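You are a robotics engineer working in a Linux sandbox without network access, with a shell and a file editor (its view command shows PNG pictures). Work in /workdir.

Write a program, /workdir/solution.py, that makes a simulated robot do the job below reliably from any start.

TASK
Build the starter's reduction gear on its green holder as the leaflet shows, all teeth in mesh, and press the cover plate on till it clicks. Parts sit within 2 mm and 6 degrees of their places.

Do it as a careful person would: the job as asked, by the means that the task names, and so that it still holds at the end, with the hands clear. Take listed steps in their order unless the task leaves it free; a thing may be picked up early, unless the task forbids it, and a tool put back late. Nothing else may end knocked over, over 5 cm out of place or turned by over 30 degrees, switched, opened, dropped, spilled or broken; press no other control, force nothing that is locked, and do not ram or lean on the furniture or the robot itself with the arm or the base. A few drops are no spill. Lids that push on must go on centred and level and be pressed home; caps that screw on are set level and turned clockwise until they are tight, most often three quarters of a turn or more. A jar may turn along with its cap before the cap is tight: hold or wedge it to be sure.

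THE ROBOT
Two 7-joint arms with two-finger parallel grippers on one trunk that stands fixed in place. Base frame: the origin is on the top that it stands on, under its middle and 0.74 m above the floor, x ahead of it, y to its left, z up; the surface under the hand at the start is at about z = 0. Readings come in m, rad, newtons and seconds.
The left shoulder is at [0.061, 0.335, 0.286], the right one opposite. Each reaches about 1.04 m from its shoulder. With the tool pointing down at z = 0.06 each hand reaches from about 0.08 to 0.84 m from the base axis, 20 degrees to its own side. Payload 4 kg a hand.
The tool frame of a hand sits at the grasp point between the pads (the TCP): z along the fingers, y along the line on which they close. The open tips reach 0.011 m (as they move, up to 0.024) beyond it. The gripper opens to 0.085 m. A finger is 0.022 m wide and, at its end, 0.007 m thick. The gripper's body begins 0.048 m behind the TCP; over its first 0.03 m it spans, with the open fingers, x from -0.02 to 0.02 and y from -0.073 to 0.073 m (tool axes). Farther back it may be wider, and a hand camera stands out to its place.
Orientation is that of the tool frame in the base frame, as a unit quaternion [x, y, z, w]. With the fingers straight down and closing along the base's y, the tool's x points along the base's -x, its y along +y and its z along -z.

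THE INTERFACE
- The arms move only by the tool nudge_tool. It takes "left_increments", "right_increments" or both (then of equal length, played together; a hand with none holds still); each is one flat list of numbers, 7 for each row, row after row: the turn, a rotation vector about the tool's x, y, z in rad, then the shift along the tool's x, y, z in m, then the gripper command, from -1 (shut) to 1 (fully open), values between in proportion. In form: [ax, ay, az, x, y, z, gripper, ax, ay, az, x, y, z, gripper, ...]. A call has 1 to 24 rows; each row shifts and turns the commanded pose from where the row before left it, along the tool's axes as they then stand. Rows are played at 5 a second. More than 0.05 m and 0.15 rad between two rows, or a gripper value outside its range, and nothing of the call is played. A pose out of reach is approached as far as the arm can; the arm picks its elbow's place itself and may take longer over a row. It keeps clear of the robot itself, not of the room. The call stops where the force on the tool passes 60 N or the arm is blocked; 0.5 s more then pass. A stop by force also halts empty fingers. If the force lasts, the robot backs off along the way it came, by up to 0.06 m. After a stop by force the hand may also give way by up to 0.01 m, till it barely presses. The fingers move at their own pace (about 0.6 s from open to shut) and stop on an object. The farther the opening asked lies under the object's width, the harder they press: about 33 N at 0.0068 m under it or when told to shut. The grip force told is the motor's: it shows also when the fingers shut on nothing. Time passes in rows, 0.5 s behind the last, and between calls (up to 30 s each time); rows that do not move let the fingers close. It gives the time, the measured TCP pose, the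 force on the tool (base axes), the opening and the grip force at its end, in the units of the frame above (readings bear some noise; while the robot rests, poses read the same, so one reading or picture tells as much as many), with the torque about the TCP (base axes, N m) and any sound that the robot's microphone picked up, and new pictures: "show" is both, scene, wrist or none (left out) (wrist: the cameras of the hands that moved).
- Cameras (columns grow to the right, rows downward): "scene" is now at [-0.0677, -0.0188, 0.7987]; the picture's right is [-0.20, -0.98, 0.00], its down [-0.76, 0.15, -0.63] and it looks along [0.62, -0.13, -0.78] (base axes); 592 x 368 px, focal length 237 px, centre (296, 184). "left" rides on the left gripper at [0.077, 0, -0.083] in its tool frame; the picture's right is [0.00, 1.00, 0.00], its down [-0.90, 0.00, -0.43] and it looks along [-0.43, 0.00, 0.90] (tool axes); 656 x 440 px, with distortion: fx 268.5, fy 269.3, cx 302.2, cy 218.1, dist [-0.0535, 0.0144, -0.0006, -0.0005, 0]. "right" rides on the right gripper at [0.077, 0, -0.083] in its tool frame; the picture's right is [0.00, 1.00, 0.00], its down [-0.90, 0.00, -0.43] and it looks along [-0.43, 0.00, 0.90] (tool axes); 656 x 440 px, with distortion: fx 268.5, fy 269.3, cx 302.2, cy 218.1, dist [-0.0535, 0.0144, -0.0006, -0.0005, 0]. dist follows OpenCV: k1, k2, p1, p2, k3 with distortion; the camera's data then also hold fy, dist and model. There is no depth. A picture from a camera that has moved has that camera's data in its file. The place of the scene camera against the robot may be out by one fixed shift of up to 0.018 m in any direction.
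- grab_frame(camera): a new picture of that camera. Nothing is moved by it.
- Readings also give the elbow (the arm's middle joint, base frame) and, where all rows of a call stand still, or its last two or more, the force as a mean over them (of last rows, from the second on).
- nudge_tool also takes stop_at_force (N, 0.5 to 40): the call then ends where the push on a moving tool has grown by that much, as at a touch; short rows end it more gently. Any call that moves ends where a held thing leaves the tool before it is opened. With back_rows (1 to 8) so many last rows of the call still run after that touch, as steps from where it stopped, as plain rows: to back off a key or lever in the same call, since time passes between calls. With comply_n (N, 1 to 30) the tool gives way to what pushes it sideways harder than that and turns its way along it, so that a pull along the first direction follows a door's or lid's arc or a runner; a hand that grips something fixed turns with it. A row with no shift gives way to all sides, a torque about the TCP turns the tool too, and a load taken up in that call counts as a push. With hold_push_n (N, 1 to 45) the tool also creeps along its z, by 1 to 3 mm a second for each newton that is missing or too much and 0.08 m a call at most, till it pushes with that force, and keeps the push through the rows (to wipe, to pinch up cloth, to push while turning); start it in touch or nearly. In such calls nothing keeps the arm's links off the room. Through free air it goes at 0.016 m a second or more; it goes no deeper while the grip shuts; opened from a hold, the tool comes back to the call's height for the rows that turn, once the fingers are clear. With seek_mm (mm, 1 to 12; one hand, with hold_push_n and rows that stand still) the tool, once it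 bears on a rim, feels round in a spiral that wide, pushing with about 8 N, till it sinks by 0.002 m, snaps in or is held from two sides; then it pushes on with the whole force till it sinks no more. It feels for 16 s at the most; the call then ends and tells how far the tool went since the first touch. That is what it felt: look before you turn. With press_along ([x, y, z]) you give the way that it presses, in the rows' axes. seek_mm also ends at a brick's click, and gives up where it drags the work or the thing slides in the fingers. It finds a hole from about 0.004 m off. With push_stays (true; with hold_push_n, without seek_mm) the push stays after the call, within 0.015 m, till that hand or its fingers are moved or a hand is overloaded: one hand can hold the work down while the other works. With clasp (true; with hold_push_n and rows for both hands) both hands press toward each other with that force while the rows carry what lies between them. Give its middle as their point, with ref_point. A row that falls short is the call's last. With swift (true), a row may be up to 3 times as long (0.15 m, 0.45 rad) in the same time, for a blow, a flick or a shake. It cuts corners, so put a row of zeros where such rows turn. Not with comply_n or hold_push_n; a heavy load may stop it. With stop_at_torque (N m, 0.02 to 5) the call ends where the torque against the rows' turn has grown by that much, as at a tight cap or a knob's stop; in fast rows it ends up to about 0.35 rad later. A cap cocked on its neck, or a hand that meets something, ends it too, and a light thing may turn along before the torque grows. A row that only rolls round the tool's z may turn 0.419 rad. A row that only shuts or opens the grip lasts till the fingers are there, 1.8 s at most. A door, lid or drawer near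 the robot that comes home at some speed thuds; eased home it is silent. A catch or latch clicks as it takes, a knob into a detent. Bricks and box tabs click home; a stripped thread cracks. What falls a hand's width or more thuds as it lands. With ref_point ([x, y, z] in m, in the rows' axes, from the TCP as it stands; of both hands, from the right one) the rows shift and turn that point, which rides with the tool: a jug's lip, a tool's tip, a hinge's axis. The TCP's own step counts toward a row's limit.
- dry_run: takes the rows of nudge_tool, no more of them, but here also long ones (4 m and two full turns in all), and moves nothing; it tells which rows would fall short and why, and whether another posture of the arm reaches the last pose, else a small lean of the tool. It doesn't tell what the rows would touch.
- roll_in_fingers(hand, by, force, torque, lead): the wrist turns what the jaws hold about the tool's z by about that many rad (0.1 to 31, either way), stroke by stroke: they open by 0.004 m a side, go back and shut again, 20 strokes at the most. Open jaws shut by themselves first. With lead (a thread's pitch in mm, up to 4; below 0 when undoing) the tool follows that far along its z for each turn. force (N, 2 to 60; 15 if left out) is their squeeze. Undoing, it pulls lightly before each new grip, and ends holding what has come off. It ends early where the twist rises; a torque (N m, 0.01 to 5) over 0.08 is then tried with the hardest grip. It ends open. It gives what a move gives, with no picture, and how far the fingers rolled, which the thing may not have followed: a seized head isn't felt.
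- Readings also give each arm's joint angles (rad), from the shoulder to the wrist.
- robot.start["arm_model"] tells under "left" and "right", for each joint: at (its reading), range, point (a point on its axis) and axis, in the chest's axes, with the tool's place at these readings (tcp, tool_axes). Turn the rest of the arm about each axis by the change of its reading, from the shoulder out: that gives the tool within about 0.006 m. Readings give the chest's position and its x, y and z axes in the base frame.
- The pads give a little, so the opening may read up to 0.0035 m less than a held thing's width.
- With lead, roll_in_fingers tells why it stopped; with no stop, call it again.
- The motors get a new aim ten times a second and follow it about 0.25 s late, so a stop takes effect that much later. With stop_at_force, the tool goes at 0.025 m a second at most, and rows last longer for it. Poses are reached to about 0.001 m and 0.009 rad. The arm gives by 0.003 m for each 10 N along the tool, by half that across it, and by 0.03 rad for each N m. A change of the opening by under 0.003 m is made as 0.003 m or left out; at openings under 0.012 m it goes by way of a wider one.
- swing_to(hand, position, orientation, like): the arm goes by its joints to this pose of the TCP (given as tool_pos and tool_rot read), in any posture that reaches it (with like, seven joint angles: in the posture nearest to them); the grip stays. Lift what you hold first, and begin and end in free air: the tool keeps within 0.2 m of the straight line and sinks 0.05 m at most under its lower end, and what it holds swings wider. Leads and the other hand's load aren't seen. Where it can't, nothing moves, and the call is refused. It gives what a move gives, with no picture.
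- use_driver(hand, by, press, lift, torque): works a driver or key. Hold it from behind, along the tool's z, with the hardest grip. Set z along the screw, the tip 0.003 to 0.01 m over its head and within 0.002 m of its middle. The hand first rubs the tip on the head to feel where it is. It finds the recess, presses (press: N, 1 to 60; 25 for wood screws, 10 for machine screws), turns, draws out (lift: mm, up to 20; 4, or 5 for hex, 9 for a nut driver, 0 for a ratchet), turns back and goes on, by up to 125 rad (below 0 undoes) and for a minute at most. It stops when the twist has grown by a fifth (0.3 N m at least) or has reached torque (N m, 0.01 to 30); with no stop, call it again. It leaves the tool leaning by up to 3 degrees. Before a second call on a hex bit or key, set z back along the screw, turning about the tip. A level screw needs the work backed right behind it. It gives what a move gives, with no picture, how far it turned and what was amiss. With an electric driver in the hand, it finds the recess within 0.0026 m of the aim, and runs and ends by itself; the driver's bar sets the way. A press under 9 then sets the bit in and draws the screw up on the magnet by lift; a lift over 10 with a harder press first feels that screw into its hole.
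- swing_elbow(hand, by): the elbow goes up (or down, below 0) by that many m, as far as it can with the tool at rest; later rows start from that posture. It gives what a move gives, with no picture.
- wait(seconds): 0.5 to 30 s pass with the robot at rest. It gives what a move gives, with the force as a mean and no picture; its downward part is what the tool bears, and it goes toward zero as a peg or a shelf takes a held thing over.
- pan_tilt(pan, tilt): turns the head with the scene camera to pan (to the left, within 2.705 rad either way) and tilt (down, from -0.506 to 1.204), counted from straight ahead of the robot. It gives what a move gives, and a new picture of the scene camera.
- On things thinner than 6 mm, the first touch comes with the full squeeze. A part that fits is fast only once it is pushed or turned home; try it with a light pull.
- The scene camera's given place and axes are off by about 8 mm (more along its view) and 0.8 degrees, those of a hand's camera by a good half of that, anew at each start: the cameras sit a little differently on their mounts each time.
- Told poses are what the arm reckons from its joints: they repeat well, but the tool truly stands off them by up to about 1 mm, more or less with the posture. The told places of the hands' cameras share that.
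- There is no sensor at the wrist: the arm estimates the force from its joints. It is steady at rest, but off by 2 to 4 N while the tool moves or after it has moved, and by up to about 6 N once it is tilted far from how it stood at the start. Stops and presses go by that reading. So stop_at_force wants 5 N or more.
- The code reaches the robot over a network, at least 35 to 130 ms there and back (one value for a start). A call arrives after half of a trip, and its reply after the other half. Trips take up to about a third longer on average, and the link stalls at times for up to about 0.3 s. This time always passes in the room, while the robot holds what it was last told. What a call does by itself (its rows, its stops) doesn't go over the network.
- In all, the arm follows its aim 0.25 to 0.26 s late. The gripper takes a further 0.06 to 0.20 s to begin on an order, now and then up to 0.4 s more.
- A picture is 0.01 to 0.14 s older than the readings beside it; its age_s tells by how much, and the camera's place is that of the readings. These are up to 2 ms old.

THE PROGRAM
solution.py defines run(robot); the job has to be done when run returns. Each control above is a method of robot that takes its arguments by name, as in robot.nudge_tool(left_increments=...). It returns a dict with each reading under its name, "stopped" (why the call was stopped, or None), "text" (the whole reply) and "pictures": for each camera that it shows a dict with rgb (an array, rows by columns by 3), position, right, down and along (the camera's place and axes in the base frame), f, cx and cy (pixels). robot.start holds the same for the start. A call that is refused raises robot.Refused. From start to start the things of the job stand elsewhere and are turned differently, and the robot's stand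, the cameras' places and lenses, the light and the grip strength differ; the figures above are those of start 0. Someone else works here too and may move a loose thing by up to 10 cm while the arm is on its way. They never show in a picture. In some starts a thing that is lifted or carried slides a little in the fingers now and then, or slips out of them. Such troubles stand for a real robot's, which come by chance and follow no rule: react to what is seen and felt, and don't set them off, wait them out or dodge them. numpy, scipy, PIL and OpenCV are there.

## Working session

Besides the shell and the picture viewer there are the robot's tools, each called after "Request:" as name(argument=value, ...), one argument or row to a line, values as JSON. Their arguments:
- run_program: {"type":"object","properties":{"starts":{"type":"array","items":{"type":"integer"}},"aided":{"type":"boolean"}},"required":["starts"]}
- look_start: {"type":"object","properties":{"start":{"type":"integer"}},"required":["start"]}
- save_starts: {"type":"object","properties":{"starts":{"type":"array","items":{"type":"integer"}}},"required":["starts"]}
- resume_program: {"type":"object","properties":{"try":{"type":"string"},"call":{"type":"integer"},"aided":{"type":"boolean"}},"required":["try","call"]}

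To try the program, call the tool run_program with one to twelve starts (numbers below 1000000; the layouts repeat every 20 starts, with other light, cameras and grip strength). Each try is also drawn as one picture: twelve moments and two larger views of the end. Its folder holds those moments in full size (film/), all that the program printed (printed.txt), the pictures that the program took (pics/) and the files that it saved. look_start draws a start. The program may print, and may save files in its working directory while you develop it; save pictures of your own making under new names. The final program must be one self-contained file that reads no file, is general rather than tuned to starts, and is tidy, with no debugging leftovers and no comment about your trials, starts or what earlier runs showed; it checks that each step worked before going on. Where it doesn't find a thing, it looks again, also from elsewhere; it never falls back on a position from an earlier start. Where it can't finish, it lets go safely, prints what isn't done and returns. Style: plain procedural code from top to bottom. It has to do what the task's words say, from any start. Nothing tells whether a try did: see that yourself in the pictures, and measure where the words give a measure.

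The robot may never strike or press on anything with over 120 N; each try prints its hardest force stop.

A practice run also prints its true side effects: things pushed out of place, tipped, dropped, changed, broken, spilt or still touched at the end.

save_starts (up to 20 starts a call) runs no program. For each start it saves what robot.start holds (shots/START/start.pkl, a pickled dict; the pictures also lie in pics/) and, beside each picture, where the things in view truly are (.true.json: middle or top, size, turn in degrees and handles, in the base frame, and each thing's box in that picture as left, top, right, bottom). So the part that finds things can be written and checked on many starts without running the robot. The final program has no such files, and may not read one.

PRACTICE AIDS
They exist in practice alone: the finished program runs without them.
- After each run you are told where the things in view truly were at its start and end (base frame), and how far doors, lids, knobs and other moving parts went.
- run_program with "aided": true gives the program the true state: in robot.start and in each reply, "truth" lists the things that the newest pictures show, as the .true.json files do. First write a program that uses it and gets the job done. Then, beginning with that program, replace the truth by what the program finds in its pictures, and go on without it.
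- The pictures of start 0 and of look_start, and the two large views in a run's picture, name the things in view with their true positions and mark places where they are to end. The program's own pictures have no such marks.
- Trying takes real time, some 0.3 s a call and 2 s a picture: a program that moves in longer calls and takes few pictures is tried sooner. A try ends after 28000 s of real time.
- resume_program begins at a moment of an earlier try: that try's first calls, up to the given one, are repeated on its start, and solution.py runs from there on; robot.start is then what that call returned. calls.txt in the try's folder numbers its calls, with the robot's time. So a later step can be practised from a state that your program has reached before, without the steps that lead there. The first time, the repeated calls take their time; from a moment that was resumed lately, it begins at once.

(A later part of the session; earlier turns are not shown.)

View /workdir/pics/a.png

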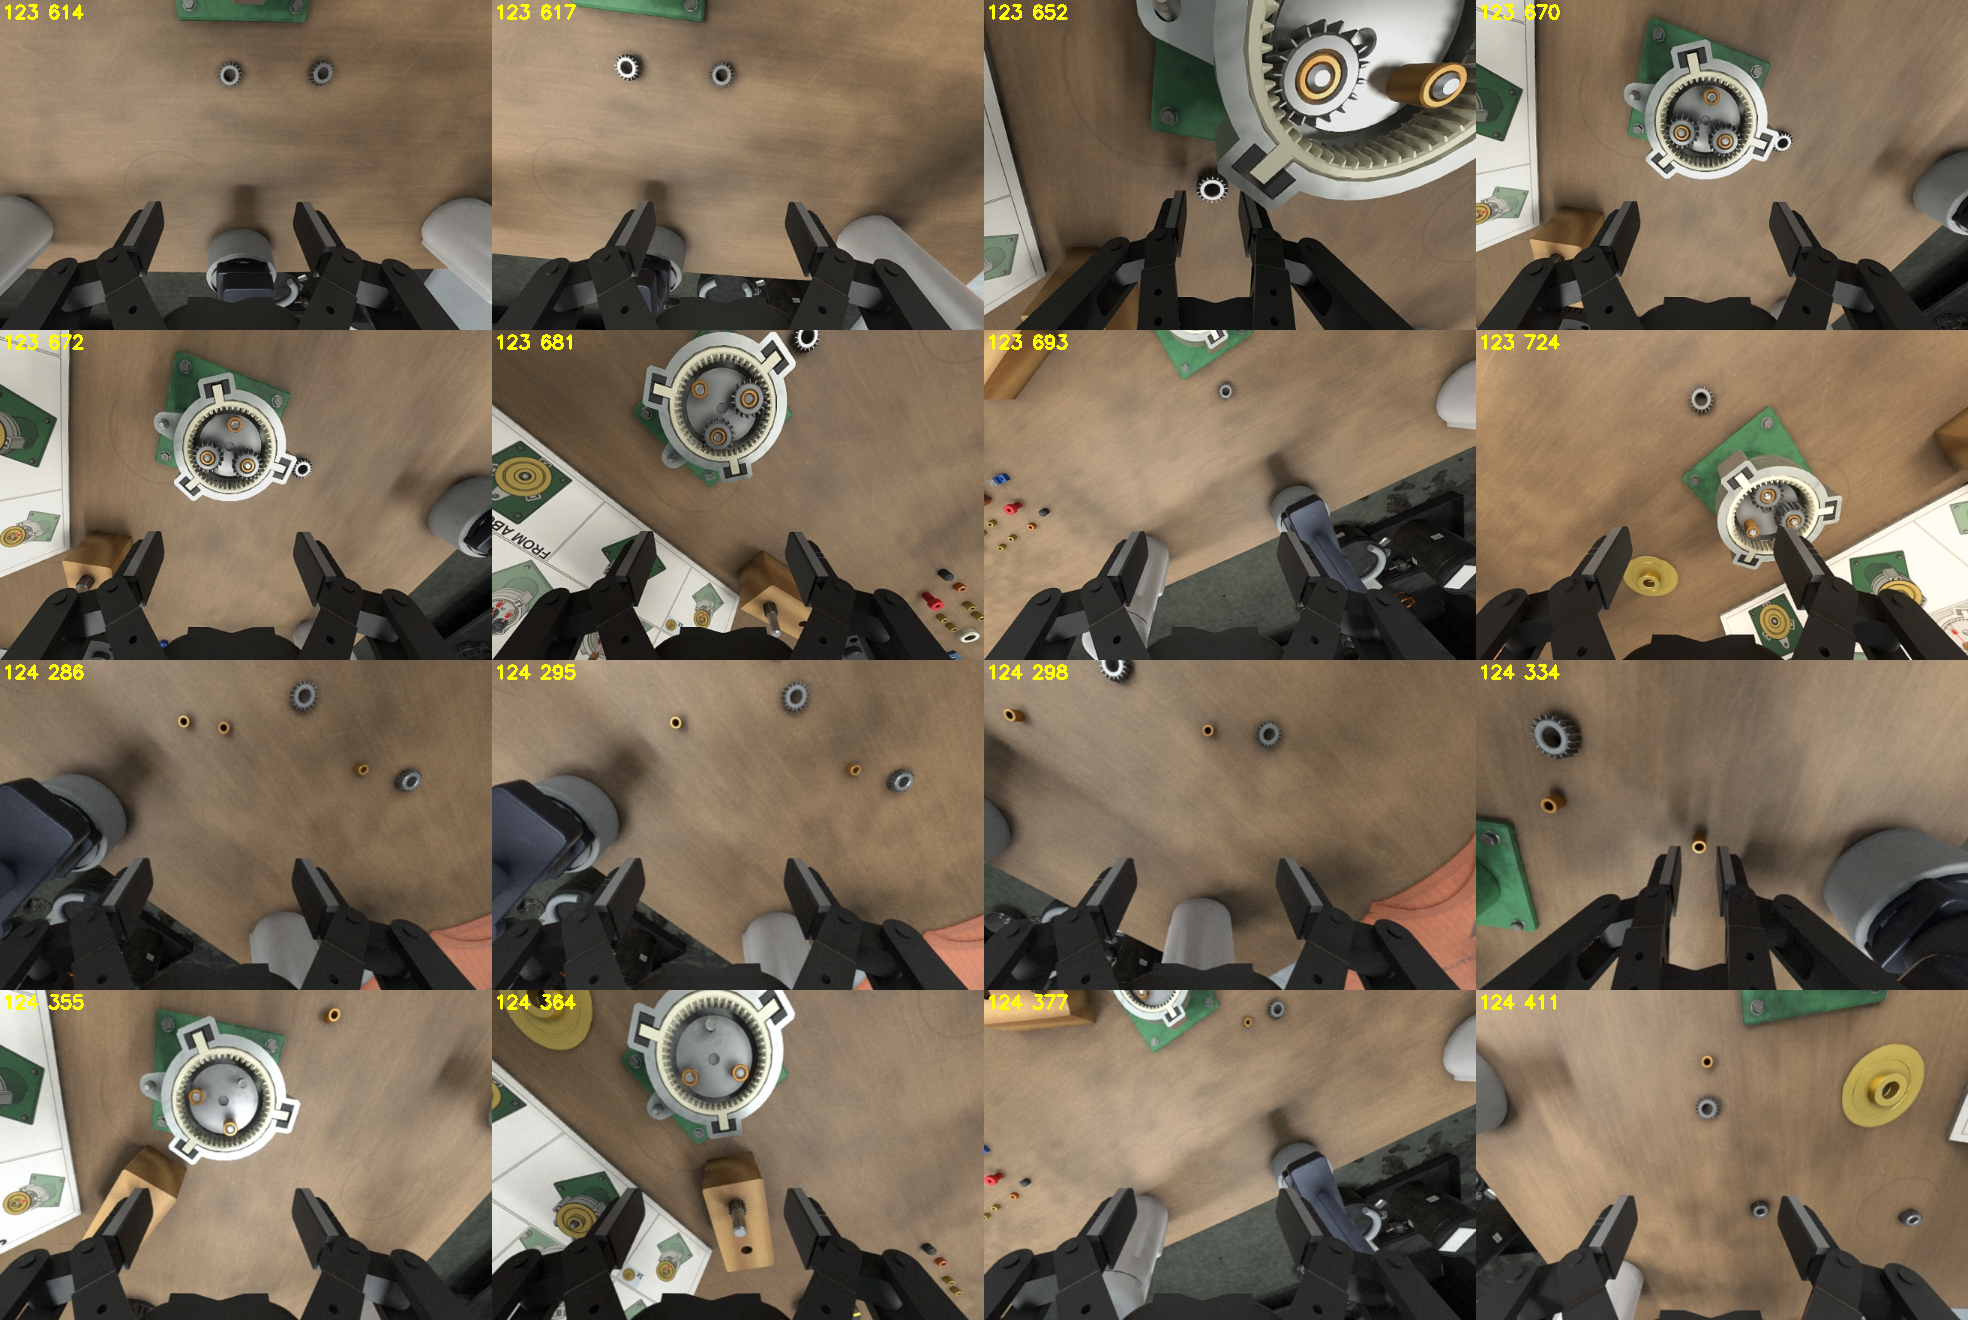

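```bash
cd /workdir && sed -n 1385,1722p solution.py
```

```text
CRAMPED = [(lean, shift, 5) for lean, shift, _ in APPROACHES] + [(0, 7, 5), (0, -7, 5)]


def lean_of(matrix):
    return math.acos(np.clip(matrix[2, 2], -1, 1))


def is_askew(shape):
    return 'outline' not in shape


def is_small(kind):
    return extent(kind) < 25


def rests(shape, relation):
    """The forms in which a part can be set down, if it is held so; the most useful first.

    Each comes with its rank and with its place in the hand's axes. A part that was taken up askew is
    only turned as far upright as the hand can lean, and finds its rest by itself.
    """
    kind, own = shape['kind'], relation @ frame(shape['origin'])
    if is_askew(shape) and (kind != 'sun' or lean_of(own) >= 0.9):
        centre, slant, bearing = moved(middle(kind), own), lean_of(own), math.atan2(own[1, 2], own[0, 2])
        return [(max(0, slant - lean) * extent(kind) / 15, None, frame([*centre, bearing, min(slant, lean)]))
                for lean in (1.05, 0.9, 0.7, 0.4, 0)]
    on_table = [SUN_ON_TIP if rest is STANDING['sun'] else rest for rest in FORMS if rest['kind'] == kind]
    forms = [(rank, rest, own @ frame([0, 0, 0, turn]) @ np.linalg.inv(frame(rest['origin'])))
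             for rank, rest in enumerate(on_table) for turn in (0, STANDING[kind]['period'])]
    return [option for option in forms if lean_of(option[2]) < 0.9]


def approaches(shape):
    """Pairs of a grip and a way to come at it. For a part that lies askew, a great many are drawn by lot."""
    small = is_small(shape['kind'])
    if not is_askew(shape):
        return list(itertools.product(shape['grips'], APPROACHES + CRAMPED * small))
    random = np.random.default_rng(len(state['misses']))
    low, high = ((1.8, -0.95, -9.5, 2.5), (6, 0.95, 9.5, 10)) if small else ((4, -1.1, -7, 6), (11, 1.1, 7, 14))
    return [((*grip[:5], bite, grip[5]), approach) for grip, (bite, *approach)
            in zip(random.choice(shape['grips'], 6000), random.uniform(low, high, (6000, 4)))]


def detour_of(hand, shape, relation):
    """How far from the gear a part is that is held so, and how awkward it is to put in.

    The detour is 0 if the part can go straight into the gear, 1 if it has first to be stood on the table,
    and more if it has first to be laid down in another way.
    """
    kind, own = shape['kind'], relation @ frame(shape['origin'])
    if is_askew(shape):
        return 1 + (lean_of(own) > 2.2), 0
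    if lean_of(own) < PARTS[kind]['lean']:
        awkward = min(strain(hand, q) for q in entries(hand, kind, own))
        if awkward < 10:
            return 0, awkward
    return 1 + rests(shape, relation)[0][0], 0


def failures_like(q):
    """How often a grip has failed in this pose. Poses that are much like it count in part."""
    return sum(math.exp(-np.sum(((q - old) / pose(12, 12, 12, 0.4, 0.4, 0.4)) ** 2)) for old in state['failed grips'])


def grasp_options(thing):
    """The ways to close on the thing without touching anything else, the best first."""
    shape, points, options = thing['form'], obstacles(thing), []
    for (x, y, z, yaw, width, bite, roll), (lean, shift, spare) in approaches(shape):
        depth, opened = min(bite, (z - 1.6 - 7.5 * math.sin(abs(lean))) / math.cos(lean)), min(width + spare, OPEN)
        grip = frame([x, y, z, yaw, 0, roll])
        hold = grip @ frame([0, 0, 0, 0, lean]) @ frame([shift, 0, tip_reach(width) - depth])
        q, back = place_of(frame(thing['place']) @ hold), pose(*(frame(thing['place']) @ grip)[:3, 2])
        hands = [hand for hand in HANDS if strain(hand, wound(hand, q)) < 10]
        gap = room([q, q + 5 * back, q + 40 * back], opened, points, enough=0.3) if hands else 0
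        if gap < (0.3 if is_askew(shape) else 1.2) or is_askew(shape) and fouls(q, back, width, opened, thing, points):
            continue
        slant = lean_of(np.linalg.inv(frame(shape['origin'])) @ hold)
        tilted = abs(lean) + 3 * abs(roll) + (2 if is_small(shape['kind']) else 5) * slant
        cramped = max(0, 10 - gap) / 4 + 1 / gap + (12 - spare) / 3
        unsure = width / 8 - min(depth, 11 - abs(shift)) / 1.5
        for hand in hands:
            goal, (detour, awkward) = wound(hand, q), detour_of(hand, shape, np.linalg.inv(hold))
            bother = 0.7 * (hand != state['at work']) + 0.1 * abs(goal[3] - state['aim'][hand][3])
            if failures_like(goal) < 1.5:
                cost = strain(hand, goal) + awkward + tilted + cramped + unsure + bother + 4 * failures_like(goal)
                options.append({'hand': hand, 'pose': goal, 'hover': goal + (max(depth, 2) + 14) * back,
                                'width': width, 'open': opened, 'detour': detour, 'cost': cost})
    return sorted(options, key=lambda plan: (plan['detour'], plan['cost']))


def fouls(q, back, width, opened, thing, others):
    """Whether the hand meets the thing as it comes in from the back, or anything but the grip as it closes."""
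    return min(room([q + way * back for way in (0, 10, 25)], opened, surface(thing)),
               room([q], width + 2, np.vstack([surface(thing), others]))) < 0.1


def over(plan):
    return at_height(plan['hover'], max(plan['hover'][2] + 5, 120))


def choose_grasp(thing):
    """The best of the ways to take the thing that an arm reaches, or None."""
    options = grasp_options(thing)
    for detour, hand in dict.fromkeys((plan['detour'], plan['hand']) for plan in options):
        plans = [plan for plan in options if plan['detour'] == detour and plan['hand'] == hand]
        for plan in plans[:16] if hand in state['mount'] and take_turn(hand) else ():
            state['width'][hand] = plan['open']
            if way_to(hand, over(plan), then=[plan['pose']], but=thing):
                return plan
    return None


def revisit(thing, view):
    """Strikes the thing off the list, and lists it anew if the close picture shows it there or near by."""
    strike(thing)
    if view is None:
        return None
    kind, near = thing['form']['kind'], thing['place'][:2]
    seen = max(pin_down(thing['form'], view, np.r_[near, ground(thing['form'], near) or 0]),
               judged(thing['form'], view, thing['place']), key=lambda seen: seen['sure'])
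    if seen['sure'] < 0.7:
        found = [seen] + search(kind, [view], near, 130)
        seen = max(found, key=lambda seen: seen['sure'] - 0.2 * (distance(seen['place'], near) > 20))
    if seen['form'] is thing['form'] and distance(seen['place'], near) < 3:
        seen['sure'] += np.clip((thing['sure'] - seen['sure']) / 2, 0, 0.13)
    if seen['sure'] < 0.55 or promise(seen) < 0.2:
        return None
    if seen['form'] is STANDING['planet']:
        seen['place'][3] = tooth_angle(view, seen['place'])
    elif seen['form'] is LYING_DAMPER:
        seen['place'], _ = refine(LYING_DAMPER, [view], pose(*seen['place'][:3], slot_angle(view, seen['place'])))
    elif seen['form'] is STANDING['damper'] or seen['form'] is BLANK_DAMPER:
        seen['form'] = STANDING['damper'] if shows_slot(view, seen['place']) else BLANK_DAMPER
    strike(*(other for other in state['loose'] if listed(other, [seen])))
    state['loose'].append(seen)
    return seen


def holds(hand):
    return state['held'] is not None and abs(opening(hand) - state['held']['width']) < 2


def withdraw(hand, width, z=SKY):
    """Opens the fingers this far and draws them straight up."""
    set_fingers(hand, width)
    state['held'] = None
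    move(hand, [at_height(state['aim'][hand], max(z, state['aim'][hand][2] + 20))], step=25)


def aloft(q):
    """The pose, at the height at which the held part passes over the gear."""
    return at_height(q, max(SKY, (125 if built('sun') else 110) + q[2] - moved(load_points(), frame(q))[:, 2].min()))


def still_there(plan, thing, above):
    """Checks the thing's place in a picture from close above it. Gives the pose in which to close on it, or None."""
    shape, q, close = thing['form'], plan['pose'], picture(plan['hand'])
    relation = np.linalg.inv(frame(thing['place'])) @ frame(q)
    place, sure = refine(shape, [close], thing['place'])
    if sure < 0.4 or np.abs(place_of(frame(place) @ relation) - q)[:2].max() > 3:
        return None
    if shape is STANDING['ring'] and is_upturned(close, place):
        thing.update(askew('ring', frame(place) @ frame([0, 0, 14, 0, 0, TURN / 2]), 1.0))
        return None
    thing['place'], _ = refine(shape, [above, close], thing['place'])
    target = place_of(frame(thing['place']) @ relation)
    return np.r_[target[:3], nearest(target[3], q[3]), target[4:]]


def grasp(plan, thing, above=None):
    """Comes down over the thing, closes on it and lifts it. Tells whether it got hold of it."""
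    hand, q = plan['hand'], None
    state['width'][hand] = plan['open']
    if (go(hand, over(plan), then=[plan['pose']], but=thing)
            and move(hand, [plan['hover']], step=15, show='wrist', stop_at_force=12)):
        q = still_there(plan, thing, above) if above else plan['pose']
        if q is None:
            withdraw(hand, plan['open'])
            return False
        move(hand, [q + plan['hover'] - plan['pose'], q], step=5, stop_at_force=9)
    if q is not None and measured(hand)[2] < q[2] + 2.5:
        set_fingers(hand, max(0.0, plan['width'] - 8))
        miss = place_of(np.linalg.inv(frame(measured(hand))) @ frame(q))
        place = place_of(frame(miss * pose(1, 0, 1, 0, 1, 0)) @ np.linalg.inv(frame(q)) @ frame(thing['place']))
        if abs(opening(hand) - plan['width']) < (2 if above else 3.5):
            state['held'] = {'form': thing['form'], 'width': opening(hand), 'place': place}
            strike(thing)
            if move(hand, [raised(q, 8)], step=4):
                move(hand, [aloft(q)], step=25)
            return True
    state['failed grips'].append(plan['pose'])
    withdraw(hand, plan['open'])
    return False


def fetch(thing):
    """Takes a close look at the thing and lifts it. Gives the way in which it was taken, or None."""
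    kind, plan, tried = thing['form']['kind'], choose_grasp(thing), False
    for _ in range(4):
        hand = state['at work']
        state['width'][hand] = OPEN
        yaw = (plan['pose'] if plan else state['aim'][hand])[3]
        above = look_down(hand, thing['place'], yaw, back=0 if is_small(kind) else 15)
        expected, thing = thing['place'], revisit(thing, above)
        if thing is None:
            state['misses'].append((kind, expected))
            return investigate(kind, expected) if is_overhung(expected) else look_about(kind, expected)
        plan, shift = choose_grasp(thing), distance(thing['place'], expected)
        if plan is None and shift < 25:
            break
        if plan and plan['hand'] == hand and shift < 25:
            if grasp(plan, thing, None if tried and shift < 2 else above):
                return plan
            if is_askew(thing['form']):
                strike(thing)
                return None if set_right(thing) else look_about(kind, expected)
            tried = True
    strike(thing)
    return investigate(kind, thing['place'])


def handy(shape, place, detour):
    """Whether a part that rests there could be taken with ease, and with no longer a detour than this."""
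    return any(plan['detour'] <= detour and strain(plan['hand'], plan['pose']) < 1.5
               for plan in grasp_options({'form': shape, 'place': place}))


def free_spots(hand, size, points):
    """Spots on the table that have room for a part of this size, each with how ill it suits."""
    spots = [by_holder(x, y) for x in range(-190, 101, 25) for y in range(-330, 331, 30)]
    gaps = [distance(points[points[:, 2] < SKY], xy) - size for xy in spots]
    return [(xy, strain(hand, wound(hand, pose(*xy, 30))) + max(0, 80 - gap) / 30 + 2 * misses_at(xy, within=70))
            for xy, gap in zip(spots, gaps) if gap > 5]


def put_down(hand):
    """Sets the held part on a free patch of the table, standing if the hand can lean so far.

    Gives the spot where the part was last held, or None if it is listed in its new place.
    """
    held, points, floor, options = state['held'], obstacles(), floor_of(hand), []
    move(hand, [aloft(state['aim'][hand])], step=25)
    size = extent(held['form']['kind'])
    spots = free_spots(hand, size, points)
    for rank, shape, relation in rests(held['form'], frame(held['place'])):
        q = place_of(np.linalg.inv(relation))
        foot = moved(load_points(), frame(q))[:, 2].min()
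        fall = max(0, foot + 2.5 - hand_points(q, held['width'] + 12)[:, 2].min())
        for (xy, unfit), yaw in itertools.product(spots, np.arange(0, TURN, TURN / 8)):
            goal = wound(hand, place_of(frame([*xy, floor - foot + fall, yaw]) @ frame(q)))
            cost = unfit + strain(hand, goal) + 0.2 * abs(goal[3] - state['aim'][hand][3])
            cost += 5 * rank + max(0, fall - 8) / (4 if shape else 1)
            options.append((cost, rank, goal, shape, pose(*xy, floor, yaw)))
    for _, rank, q, shape, place in sorted(options, key=lambda option: option[0])[:120]:
        fits = holds(hand) and room([q], held['width'] + 12, points) > 3 and (not shape or handy(shape, place, rank))
        if fits and go(hand, raised(q, 30), aloft(q)[2], then=[q]):
            break
    else:
        q, shape = raised(state['aim'][hand], floor - moved(load_points(), frame(state['aim'][hand]))[:, 2].min()), None
    if holds(hand) and move(hand, [raised(q, 6)], step=10, stop_at_force=9):
        move(hand, [raised(q, -1)], step=2, stop_at_force=6)
    known, spot = shape and holds(hand), moved(load_points(), frame(state['aim'][hand])).mean(axis=0)
    state['loose'] += [{'form': shape, 'place': place, 'sure': 1.0}] if known else []
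    state['misses'].append((None, spot))
    set_fingers(hand, min(held['width'] + 12, OPEN))
    state['held'] = None
    move(hand, [state['aim'][hand] + pose(*(frame(state['aim'][hand])[:3, 2] * (10 + 1.5 * size)))], step=12)
    withdraw(hand, state['width'][hand])
    return None if known else spot


def coax(thing, toward):
    """Sets the shut fingers on a part that they can't get round, and drags it a little toward a spot."""
    hand, points, others, options = state['at work'], surface(thing), obstacles(), []
    top = np.average(points, axis=0, weights=np.exp(points[:, 2]))
    way = pose(*(toward[:2] - thing['place'][:2]), 0)
    way *= min(1, 18 / np.linalg.norm(way))
    for turn, lean, x, y in itertools.product(np.arange(-2, 2, 0.2), np.linspace(-0.9, 0.9, 7), (-7, 0, 7), (-4, 0, 4)):
        tip = frame([*top, middle_yaw(hand, top) + turn, lean])
        q = wound(hand, place_of(tip @ frame([x if abs(lean) < 0.1 else -11 * np.sign(lean), y, tip_reach(0)])))
        hover = q + pose(*tip[:3, 2]) * 40
        gap = room([*np.linspace(hover, q, 4), *np.linspace(q, q + way, 4) - pose(0, 0, 2)], 0, others, enough=0.1)
        merit = min(gap, 3) - 5 * (gap < 0.1) - strain(hand, q) - abs(lean) - abs(x) / 20 - abs(y) / 10
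        options.append((merit, hover, q))
    _, hover, q = max(options, key=lambda option: option[0])
    state['width'][hand] = 0.0
    if not go(hand, at_height(hover, max(hover[2], SKY)), then=[hover, q]):
        return
    if move(hand, [hover], step=15, stop_at_force=12) and move(hand, [raised(q, 4)], step=5, stop_at_force=9):
        move(hand, [raised(q, -2)], step=1, stop_at_force=6)
        bear_down(hand, 7, way, stop_at_force=14)
    move(hand, [raised(state['aim'][hand], 4), state['aim'][hand] + hover - q], step=12)
    withdraw(hand, 0.0)


def open_ground(thing):
    """A spot near the thing, on the side on which there is most room."""
    points = obstacles(thing)
    rays = zip(*(arc(radius, 0, 24, thing['place'][:2]) for radius in (20, 40, 60)))
    return max(rays, key=lambda ray: sum(distance(points[points[:, 2] < SKY], spot) for spot in ray))[0]


def set_right(thing, toward=None):
    """Takes up a part that lies askew and sets it on the table. Tells whether it got it well away from the gear.

    If there is no way to take it, or that has failed twice running, it is dragged toward a spot or onto open ground.
    """
    plan = choose_grasp(thing) if misses_at(thing['place']) % 3 < 2 else None
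    state['misses'].append((None, thing['place']))
    if plan and grasp(plan, thing):
        spot = put_down(plan['hand'])
        if spot is not None:
            look_about(thing['form']['kind'], spot)
        return spot is None or not is_by_gear(spot)
    if plan is None:
        coax(thing, open_ground(thing) if toward is None else toward)
    return False


def investigate(kind, spot):
    """Looks closely at a spot on the table where such a part may lie askew, and sets it right."""
    views = []
    for hand in sorted(state['mount'], key=lambda hand: strain(hand, wound(hand, pose(*spot[:2], 60)))):
        views = look_round(hand, spot, SKY + 15) if take_turn(hand) else []
        if len(views) > 1:
            break
    views, floor = [marked(unexplained(view, kind), kind) for view in views], floor_of(hand) + level_at(spot)
    thing = locate(kind, views, spot, extent(kind) + 10, (floor, floor + 4)) if len(views) > 1 else None
    if not thing or thing['sure'] * np.median([fills(thing, view) * stands_out(thing, view) for view in views]) < 0.18:
        state['misses'].append((kind, spot))
        return
    strike(*(other for other in state['loose']
             if listed(other, [thing]) and (other['sure'] < 0.7 or other['form']['kind'] == kind)))
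    if not set_right(thing):
        look_about(kind, spot)


# ---------------------------------------------------------------- putting a part into the gear
```

```bash
cd /workdir && sed -n 1722,1959p solution.py; sed -n 245,340p solution.py
```

```text
# ---------------------------------------------------------------- putting a part into the gear

def gear_place(hand):
    """The gear's axis on the table and the direction of its ear, as this hand reckons them."""
    return holder_for(hand) + state['play']


def homes(hand, kind, number=None):
    """The places, all alike, in which the part of this kind and number, or else the next one, is at home."""
    *axis, floor, ear = gear_place(hand)
    number = built(kind) if number is None else number
    pocket, pin = (first + number * TURN / 3 for first in (ear + TURN / 2, state['pin']))
    meshed = pin - (48 * (pin - ear - TURN / 2) - TURN / 2) / 18
    out, yaw, count = {'case': ((0, 0), ear, 1), 'damper': (polar(42.95, pocket), pocket, 2),
                       'ring': ((0, 0), pocket, 3), 'bush': (polar(18.75, pin), 0, 18),
                       'planet': (polar(18.75, pin), meshed, 18)}.get(kind, ((0, 0), pin, 18))
    return [pose(*np.add(axis, out), floor + PARTS[kind]['seat'], yaw + k * TURN / count) for k in range(count)]


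def entries(hand, kind, relation):
    """The poses in which the hand would hold the part at home, given the place of its own axes in the hand's."""
    return [wound(hand, place_of(frame(home) @ np.linalg.inv(relation))) for home in homes(hand, kind)]


def built_things():
    return [{'form': STANDING[kind], 'place': homes(state['at work'], kind, number)[0], 'sure': 1.0}
            for kind in PARTS for number in range(built(kind))]


def note_gear(view):
    """Notes how the case and the carrier's pins stand in a picture from above."""
    hand = view['camera']
    rim = placed(CASE_RIM, [0, 0, PARTS['case']['seat']])
    axis, sure = fit(lambda place: [(view, placed(rim, place))], holder_for(hand), [2, 2, 0.2, 0.03])
    if sure > 0.5:
        state['play'] = (axis - holder_for(hand)) * [0.5, 0.5, 0, 1]
    if built('carrier') and not built('sun'):
        bushes = [turned(placed(BUSH, [18.75, 0, 66]), yaw) for yaw in THIRDS[:built('bush')]]
        top = placed(np.vstack([threefold(PIN), *bushes]), [0, 0, PARTS['carrier']['seat']])
        yaws = state['pin'] + np.arange(-TURN / 6, TURN / 6, 0.02)
        outlines = [flattened(placed(top, [0, 0, axis[2], yaw]), view, axis, 90) for yaw in yaws]
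        _, best, _ = match([view], outlines, axis, 30, 0.3)
        guess = [*axis[:3], yaws[best[len(best) // 2, len(best) // 2]]]
        state['pin'] = fit(lambda place: [(view, placed(top, place))], guess, [0.3, 0.3, 0.1, 0.05])[0][3]


def seen_home(hand, kind):
    """How distinctly, from 0 to 1, a picture shows the next part of this kind in its place."""
    state['width'][hand] = OPEN
    view = look_down(hand, state['holder'], state['aim'][hand][3], back=28)
    if view is None:
        return 0.0
    note_gear(view)
    _, _, distinct, seen = find_edges(view, placed(MARKS[kind], homes(hand, kind)[0]), 2)
    return np.median(distinct[seen]) if seen.any() else 0.0


def insert(hand, kind, q):
    """Lowers the held part, feeling for its hole if need be, as far as the fingers can go with it."""
    part, width = PARTS[kind], state['held']['width']
    clear = 0 if kind == 'case' else floor_of(hand) + RIM + 1 - hand_points(q, width)[:, 2].min()
    drop = max(part['drop'], clear)
    lead = load_points()[np.argmin(moved(load_points(), frame(q))[:, 2])]
    for seek, twist in ((3, 0), (4, 0.12), (5, -0.12)):
        q = q + pose(0, 0, 0, twist * (kind in ('planet', 'sun')))
        hover = raised(q, part['entry'] + 4)
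        move(hand, [hover], step=20)
        trim(hand, hover, 0.45, lead)
        for _ in range(2):
            if not holds(hand):
                return False
            if move(hand, [raised(q, drop)], step=2, stop_at_force=6):
                return True
        bear_down(hand, 8, seek_mm=seek)
        miss = measured(hand) - q
        if miss[2] < max(drop, 6) + 2 and np.hypot(*miss[:2]) < seek + 2:
            return move(hand, [at_height(state['aim'][hand], q[2] + max(drop, miss[2]))], step=10)
        move(hand, [raised(state['aim'][hand], 20)], step=20)
    return False


def seat(hand, kind):
    """Carries the held part to the gear and lets it go once it has entered its place. Tells whether it did."""
    poses = entries(hand, kind, frame(state['held']['place']) @ frame(state['held']['form']['origin']))
    for q in sorted(poses, key=lambda q: strain(hand, q) + 0.2 * abs(q[3] - state['aim'][hand][3])):
        if holds(hand) and go(hand, aloft(q), then=[raised(q, PARTS[kind]['drop'])]):
            if not insert(hand, kind, q):
                return False
            withdraw(hand, state['held']['width'] + 7, state['aim'][hand][2] + 25)
            return True
    return False


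def press_home(hand, kind):
    """Presses the part down with the finger tips. Tells whether they then rest where its top should be.

    The cover has also to click.
    """
    def silent():
        return kind == 'cover' and 'snap' not in state['heard']

    part = PARTS[kind]
    q = pose(*homes(hand, kind)[0][:2], floor_of(hand) + part['top'] + tip_reach(part['tips']), state['aim'][hand][3])
    state['width'][hand] = part['tips']
    move(hand, [at_height(q, max(state['aim'][hand][2], q[2] + 20))])
    move(hand, [raised(q, 12)], step=8, stop_at_force=8)
    move(hand, [raised(q, -4)], step=2, stop_at_force=7)
    for force in part['press']:
        if measured(hand)[2] > q[2] + 1.5 or silent():
            bear_down(hand, force)
    down = -2.8 < measured(hand)[2] - q[2] < 1.5
    withdraw(hand, part['tips'])
    return down and not silent()


def clear_gear(kind, before, pressed):
    """Gets a part that has gone astray out of the gear, going by what has changed since the pictures before.

    Tells whether the part has fallen into its place instead, and is home.
    """
    hand = before[0]['camera']
    for _ in range(6):
        state['width'][hand] = OPEN
        views = [look(hand, old['tool']) for old in before] if take_turn(hand) else []
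        views = [marked(view, kind, old) for view, old in zip(views, before) if view]
        if len(views) < 2:
            return False
        note_gear(views[0])
        stray = locate(kind, views, state['holder'], 48, (min(70, PARTS[kind]['seat'] + BODY[kind][:, 2].min()), 93))
        if stray['sure'] < 0.3:
            return False
        own = frame(stray['place']) @ frame(stray['form']['origin'])
        if not pressed and lean_of(own) < 0.3 and distance(stray['place'], homes(hand, kind)[0]) < 3:
            pressed = True
            if press_home(hand, kind) and seen_home(hand, kind) > 0.5:
                return True
        elif set_right(stray, gear_place(hand)):
            return False
    return False


def build_in(kind):
    """Gets the next part of this kind into the gear, trying anew where that fails. Tells whether it is home."""
    before, surveys = look_round(state['at work'], state['holder'], SKY + extent(kind)), 0
    state['heard'] = ''
    for _ in range(24):
        if listed_as(kind):
            plan = fetch(listed_as(kind)[0])
        elif state['suspects']:
            plan = investigate(kind, state['suspects'].pop(0)['place'])
        elif surveys < 3:
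            state['may lie'].add(kind)
            plan, surveys = take_stock(wide=surveys > 0), surveys + 1
        else:
            return False
        if plan is None:
            continue
        hand = plan['hand']
        seated = not plan['detour'] and seat(hand, kind)
        if seated and press_home(hand, kind) and seen_home(hand, kind) > 0.5:
            return True
        last_seen = put_down(hand) if holds(hand) else state['aim'][hand]
        if last_seen is None:
            continue
        withdraw(hand, plan['open'])
        if before and is_by_gear(last_seen) and clear_gear(kind, before, seated):
            return True
        look_about(kind, last_seen)
    return False


# ---------------------------------------------------------------- the job

def begin(robot):
    state.clear()
    state.update({
        'robot': robot,
        'reply': robot.start,
        'heard': '',
        'at work': None,  # the hand that may move over the table; the other one is parked
        'mount': {},
        'holder seen by': {},
        'play': np.zeros(4),  # how the case sits off the holder's axes
        'pin': 0.0,  # the direction of the carrier's first pin
        'loose': [],
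        'suspects': [],
        'misses': [],
        'failed grips': [],
        'clutter': np.zeros((0, 2)),
        'may lie': {'carrier'},
        'held': None,
        'built': []})
    state['aim'] = {hand: measured(hand) for hand in HANDS}
    state['trail'] = {hand: [] for hand in HANDS}
    state['width'] = {hand: OPEN for hand in HANDS}


def look_over():
    if not find_holder():
        return
    park('left')
    if any(take_turn(hand) for hand in HANDS):
        take_stock()


def build():
    """Builds the parts in, in the order of the leaflet, as far as that goes."""
    while state['at work'] and missing() and build_in(missing()[0]):
        state['built'].append(missing()[0])
        state['suspects'] = []


def leave_off():
    """Sets down what is still held, and takes the hand away from the gear."""
    hand = state['at work']
    if hand and holds(hand):
        put_down(hand)
    if hand:
        park(hand)


def report():
    if 'holder' not in state:
        print('Not done: the green holder is nowhere to be seen, so no part is built in.')
    elif missing():
        print('Not done. Still to be built in: ' + ', '.join(missing()) + '.')
    else:
        print('The gear is built and its cover has clicked on.')


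def run(robot):
    begin(robot)
    for step in (look_over, build, leave_off):
        try:
            step()
        except robot.Refused as refusal:
            print('The robot refused a step:', refusal)
    report()
    ('planet', 3, 77, 15, 4, 0.05, 91.5, 0, (15,)),
    ('sun', 1, 14, 13, 5.5, 0.95, 115, 0, (15,)),
    ('cover', 1, 92, 24, 5, 0.05, 105, 18, (15, 25, 35, 45)))}
RIM = 92.0  # the height of the case's rim on the holder


def form(kind, outline, period, tint, level, face, around, grips, origin=(0, 0, 0), tilt=0.0):
    """One way in which a thing rests, in axes that stand level on the table.

    period: the turn after which it looks the same; level, face, around: the height and the radii at which its tint
    is, and is not, to be seen; grips: (x, y, z, yaw, width, bite, roll), where and how wide the fingers take it and how
    far their tips reach beyond; origin: the place of the axes in which it stands; tilt: how far it may lean.
    """
    return {'kind': kind, 'outline': np.vstack(outline), 'period': period, 'tint': tint, 'level': level, 'face': face,
            'around': around, 'grips': grips, 'origin': origin, 'tilt': tilt}


def all_round(z, width, bite, count=18):
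    return [(0, 0, z, k * TURN / count, width, bite, 0) for k in range(count)]


def sides(x, z, width, bite):
    return [(x, 0, z, yaw, width, bite, 0) for yaw in (0, TURN / 2)]


def ends(x, z, width, bite):
    return [(x, 0, z, yaw, width, bite, 0) for yaw in (TURN / 4, -TURN / 4)]


WALL_GRIPS = [(*polar(37.8, k * TURN / 3 + by), 44, k * TURN / 3 + by + side * TURN / 4, 8.0, 11, 0)
              for k in range(3) for by in (-0.3, 0, 0.3) for side in (-1, 1)]
CARRIER_LIES = (-49, 0, 5.7, 0, 1.25)
# A damper with its slot out of sight rests on its head or on an end. A quarter turn lays either of them flat.
BLANK_DAMPER = form('damper', [oblong(-4, 4, 7.5, 15, 8, 0.8)], TURN / 2, DARK, 13, (1, 3), 15,
                    sides(0, 14, 15.2, 6.5) + ends(0, 14, 8.2, 6.5), (0, 0, 14.5, 0, 0, TURN / 2))
FORMS = [
    form('case', [CASE_RIM, EAR, arc(14, 22, 30)], TURN, GREY, 44, (24, 38.5), 70, WALL_GRIPS),
    form('carrier', [arc(25.6, 66, 70), arc(3.3, 66, 12), threefold(PIN)], TURN / 3, GREY, 66, (10, 22), 36,
         all_round(63, 51.6, 4.5), tilt=0.1),
    form('carrier', [mirrored(edge((-47, 6, 6.3), (2, 6, 22.5), 14)), edge((-49.5, -4, 11), (-49.5, 4, 11), 6),
                     placed(np.vstack([arc(25.7, 60, 24, start=1.4, end=4.9), arc(25.7, 66, 44),
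                                       mirrored(edge((0, 26, 60.5), (0, 26, 65.5), 9))]), CARRIER_LIES)],
         TURN, GREY, 22, (1, 4), 62, sides(10.8, 25.6, 51.6, 8), CARRIER_LIES),
    form('damper', [oblong(-4, 4, 8, 14, 8, 0.8)], TURN / 2, DARK, 12, (1, 3), 15,
         ends(0, 14, 8.2, 5.5) + sides(0, 14, 16.2, 5.5)),
    form('damper', [mirrored(edge((-6.7, 0, 7.5), (-6.7, 7, 7.5), 5), edge((-6, 8, 8), (6, 8, 8), 8),
                             edge((-3, 3, 8), (5, 3, 8), 6), edge((7, 4.5, 8), (7, 7.5, 8), 3),
                             edge((-3.8, 0, 8), (-3.8, 2, 8), 2))],
         TURN, DARK, 7, (5.5,), 16, sides(0, 8, 16.2, 5) + ends(0, 8, 14.2, 5), (-7, 0, 4, 0, TURN / 4)),
    BLANK_DAMPER,
    form('ring', [RING_RIM, LUGS], TURN / 3, GREY, 14, (32,), 19, all_round(14, 70.3, 5.5, 6)),
    form('bush', [arc(5.2, 11.5, 28), arc(2.7, 12, 16)], 0, BROWN, 11, (4.4,), 10, all_round(12, 11.0, 4.8)),
    form('bush', [mirrored(edge((-5, 5.2, 5.5), (5, 5.2, 5.5), 10), edge((-6, 0, 10), (-6, 4, 10), 4),
                           edge((6, 0, 10), (6, 4, 10), 4))],
         TURN / 2, BROWN, 8, (2, 4), 13, sides(1, 8, 11.0, 5) + ends(0, 8, 12.0, 4), (-6, 0, 5.5, 0, TURN / 4)),
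    form('planet', [arc(5.25, 12, 36)], 0, GREY, 12, (7.5, 9.5), 18, all_round(12, 24.3, 4.8)),
    form('planet', [mirrored(edge((-4, 12.3, 12.3), (4, 12.3, 12.3), 6), edge((-6, 0, 22), (-6, 10, 19), 9),
                             edge((6, 0, 22), (6, 10, 19), 9))],
         TURN / 2, METAL, 20, (2, 4.5), 19, sides(3, 13, 24.3, 3) + ends(0, 20, 12.0, 5), (-6, 0, 12.3, 0, TURN / 4)),
    form('sun', [arc(4.4, 101, 24), arc(6, 100, 36)], 0, GREY, 101, (2, 4), 15, all_round(101, 11.7, 16)),
    form('sun', [mirrored(edge((-2, 5.4, 8.2), (19, 5.4, 6), 14), edge((-16, 8.3, 9.7), (-5, 8.3, 8.5), 8),
                          edge((-3.2, 0, 16), (-3.2, 6, 14), 4),
                          edge((-16.5, 3.5, 15), (-16.5, 8, 13), 4), edge((21.4, 0, 11), (21.4, 3.5, 10), 4))],
         TURN, METAL, 12, (2, 4), 28, sides(9, 8.5, 11.7, 5) + ends(0.4, 8.5, 42.0, 4), (-79.6, 0, 16.3, 0, 1.675)),
    form('cover', [arc(42, 3, 80), arc(8, 13, 24)], 0, YELLOW, 4, (22, 36), 50, all_round(13, 32.0, 7.5))]
STANDING = {shape['kind']: shape for shape in reversed(FORMS)}
LYING_CARRIER, LYING_DAMPER = FORMS[2], FORMS[4]
# Out of its block, the sun gear stands only where it is set down with care.
SUN_ON_TIP = form('sun', [arc(4.4, 42, 36), arc(6, 41, 14)], 0, GREY, 42, (2, 4), 15, all_round(42, 11.7, 16),
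                  (0, 0, -59))


def across(width, low, high, radius=0):
    strip = np.array([(radius, y * min(width / 6, 4), z) for y in (-1, 0, 1) for z in np.linspace(low, high, 9)])
    return [(moved(strip, frame([0, 0, 0, yaw])), (*polar(1, yaw), 0), width)
            for yaw in np.arange(0, TURN if radius else TURN / 2, TURN / 36)]


def flats(width, way, outline):
    return [(outline[:, :3], way, width)]


# Where a part can be taken in any attitude: points half way between the pads, the line of closing, and the width.
PINCHES = {'case': across(32, 0, 12) + across(8, 34, 44, 37.8),
           'carrier': across(11.7, 25, 45) + across(51.6, 60, 66),
           'damper': flats(8.2, (1, 0, 0), placed(oblong(-7, 7, 8, 0, 6, 0), [0, 0, 7, 0, TURN / 4]))
           + flats(16.2, (0, 1, 0), placed(oblong(-4, 4, 7, 0, 6, 0), [0, 0, 7, 0, 0, TURN / 4]))
           + flats(14.2, (0, 0, 1), oblong(-4, 4, 8, 7, 6, 0)),
           'ring': across(70.3, 0, 14) + across(6.3, 0, 14, 32) + flats(14, (0, 0, 1), arc(34, 7, 36)),
           'bush': across(11, 0, 12) + flats(12, (0, 0, 1), arc(5.5, 6, 24)),
           'planet': across(24.3, 0, 12) + across(7.6, 0, 12, 8.5) + flats(12, (0, 0, 1), arc(12, 6, 24)),
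           'sun': across(11.7, 82, 98) + across(17.2, 64, 75),
           'cover': across(32, 4, 13) + across(84, 0, 3)}


# ---------------------------------------------------------------- moving the hands
```

```bash
cd /workdir && ls -t | head -50 && ls src && sed -n 340,500p solution.py
```

```text
t72.py
t71.py
t70.py
runs
t69.py
t68.py
t67.py
pics
t66.py
solution_final_b.py
solution.py
src_048
resume.txt
stop.txt
ed15.py
t65.py
t64.py
t63.py
t62.py
src_047
t61.py
t59.py
dev
lib.py
ed14.py
t60.py
ed13.py
t58.py
ed12.py
t57.py
rings.pkl
t56.py
t55.py
src_046
ed11.py
src_045
t54.py
t53.py
t52.py
src_044
t51.py
t50.py
solution_final_a.py
src_043
t49.py
t48.py
src_041
t47.py
t44.py
10_head.py
15_shapes.py
17_parts.py
20_motion.py
30_vision.py
35_room.py
40_holder.py
45_search.py
47_askew.py
50_survey.py
60_pick.py
70_seat.py
90_run.py
# ---------------------------------------------------------------- moving the hands

def pose(x, y, z, yaw=0.0, pitch=0.0, roll=0.0):
    return np.array([x, y, z, yaw, pitch, roll], float)


def axes_of(q):
    return Rotation.from_euler('ZYX', q[3:]).as_matrix() @ FINGERS_DOWN


def raised(q, by):
    return q + pose(0, 0, by)


def at_height(q, z):
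    return raised(q, z - q[2])


def tip_reach(width):
    """How far the finger tips stand beyond the grasp point at this opening."""
    return math.sqrt(57.5 ** 2 - (37 - (OPEN - width) / 2) ** 2) - 33


def middle_yaw(hand, xy):
    """The yaw at which the wrist is half way through its range."""
    x, y = xy[:2] - SHOULDER[hand]
    return math.atan2(y, x) + SIDE[hand] * math.pi


def measured(hand):
    """The hand's pose as read, its yaw counted on through whole turns of the wrist."""
    reply = state['reply']
    turn = Rotation.from_quat(reply[hand + '_tool_rot']).as_matrix() @ FINGERS_DOWN
    q = np.r_[np.array(reply[hand + '_tool_pos']) * 1000, Rotation.from_matrix(turn).as_euler('ZYX')]
    q[3] = nearest(q[3], middle_yaw(hand, q) - SIDE[hand] * reply[hand + '_joint angles'][6])
    return q


def opening(hand):
    return state['reply'][hand + '_width'] * 1000


def is_at(hand, q):
    return (np.abs(measured(hand) - q) < pose(2.5, 2.5, 2.5, 0.03, 0.03, 0.03)).all()


def stations(start, poses, step, turn):
    path = [start]
    for goal in poses:
        way = goal - path[-1]
        count = max(1, math.ceil(max(np.linalg.norm(way[:3]) / step, np.abs(way[3:]).sum() / turn)))
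        path += list(np.linspace(path[-1], goal, count + 1)[1:])
    return path


def increments(hand, path):
    grip = float(np.clip(2 * state['width'][hand] / OPEN - 1, -1, 1))
    rows = []
    for a, b in zip(path, path[1:]):
        back = axes_of(a).T
        rows += [*Rotation.from_matrix(back @ axes_of(b)).as_rotvec(), *(back @ (b - a)[:3] / 1000), grip]
    return {hand + '_increments': [float(value) for value in rows]}


def play(hand, path, **options):
    state['reply'] = state['robot'].nudge_tool(**increments(hand, path), **options)
    state['heard'] += ' ' + str(state['reply'].get('heard', ''))
    if not is_at(OTHER[hand], state['aim'][OTHER[hand]]):
        state['aim'][OTHER[hand]] = measured(OTHER[hand])
    return state['reply']['stopped']


def move(hand, poses, step=45.0, show='none', **options):
    """Takes the hand through the poses and tells whether it came to the last of them."""
    ahead = stations(state['aim'][hand], poses, step, 0.14)[1:]
    retries = 2
    while ahead:
        part, ahead = ahead[:23], ahead[23:]
        stopped = play(hand, [state['aim'][hand], *part, part[-1]], show='none' if ahead else show, **options)
        here = measured(hand)
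        miss = here - part[-1]
        if not stopped and is_at(hand, part[-1]):
            state['aim'][hand] = part[-1] + (0.3 if np.abs(miss).max() < 1.3 else 1) * miss
            continue
        state['aim'][hand] = here
        if stopped or not retries:
            return False
        retries -= 1
        passed = int(np.argmin([np.linalg.norm((q - here) * pose(1, 1, 1, 300, 300, 300)) for q in part]))
        ahead = stations(here, part[passed:] + ahead, 45.01, 0.1401)[1:]
    return True


def ease_arm(hand):
    """Undoes what the arm's posture does as the hand moves about: the elbow sinks, or the upper arm turns over."""
    robot, q = state['robot'], state['aim'][hand]
    _, lean, twist = state['reply'][hand + '_joint angles'][:3]
    if q[2] < SKY - 10:
        return
    if lean > 0.15 and 0.7 < abs(twist) < 1.7 or lean < -0.62 and abs(twist) > 1.2:
        state['reply'] = robot.swing_elbow(hand=hand, by=0.2)
    bearing, lean, twist, *rest = state['reply'][hand + '_joint angles']
    half_turn = math.copysign(math.pi, twist)
    if abs(twist) > 1.7 and abs(lean) < 0.62 and abs(bearing - half_turn) < 2.6:
        move(hand, [at_height(q, max(q[2], SKY + 65))])
        try:
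            state['reply'] = robot.swing_to(hand=hand, position=state['reply'][hand + '_tool_pos'],
                                            orientation=state['reply'][hand + '_tool_rot'],
                                            like=[bearing - half_turn, -lean, twist - half_turn, *rest])
        except robot.Refused:
            return
        state['aim'][hand] = measured(hand)


def reachable(hand, poses):
    path = stations(state['aim'][hand], poses, 400.0, 1.6)
    try:
        return 'every row is in reach' in state['robot'].dry_run(**increments(hand, path))['text']
    except state['robot'].Refused:
        return False


def route(hand, start, goal, height):
    """Up to the height, across to above the goal and down to it; round the hand's own shoulder, if that is near."""
    level = np.linspace(at_height(start, max(start[2], height)), at_height(goal, max(goal[2], height)), 7)
    out = level[:, :2] - SHOULDER[hand]
    radius, bearing = np.linalg.norm(out, axis=1), np.arctan2(out[:, 1], out[:, 0])
    if radius.min() > min(280, radius[0], radius[-1]) - 5:
        return [level[0], level[-1], goal]
    bow = np.linspace((radius[0], bearing[0]), (radius[-1], bearing[-1]), 7)
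    bow[1:-1, 0] = np.minimum(bow[1:-1, 0], 400)
    level[:, :2] = SHOULDER[hand] + [polar(*place) for place in bow]
    return [*level, goal]


def set_fingers(hand, width, show='none'):
    state['width'][hand] = width
    play(hand, [state['aim'][hand]] * 3, show=show)


def trim(hand, goal, tolerance, lead=(0, 0, 0)):
    """Steps the hand about till the point that it leads (in its own axes) reads this close to where it should be."""
    for _ in range(4):
        miss = moved(np.array(lead), frame(goal)) - moved(np.array(lead), frame(measured(hand)))
        if np.hypot(*miss[:2]) < tolerance:
            return
        aim = goal + pose(*(0.3 * miss[:2]), 0)
        move(hand, [raised(aim, 2), aim])


def bear_down(hand, force, slide=0, **options):
    """Pushes straight down with this force, and then slides this far while it pushes."""
    q = state['aim'][hand]
    down = [float(part) for part in axes_of(q).T @ [0, 0, -1]]
    sliding = stations(q, [q + slide], 1.5, 0.14)[1:] if np.any(slide) else []
    play(hand, [q] * 7 + sliding, hold_push_n=force, press_along=down, **options)
    state['aim'][hand] = measured(hand)


# ---------------------------------------------------------------- pictures
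```

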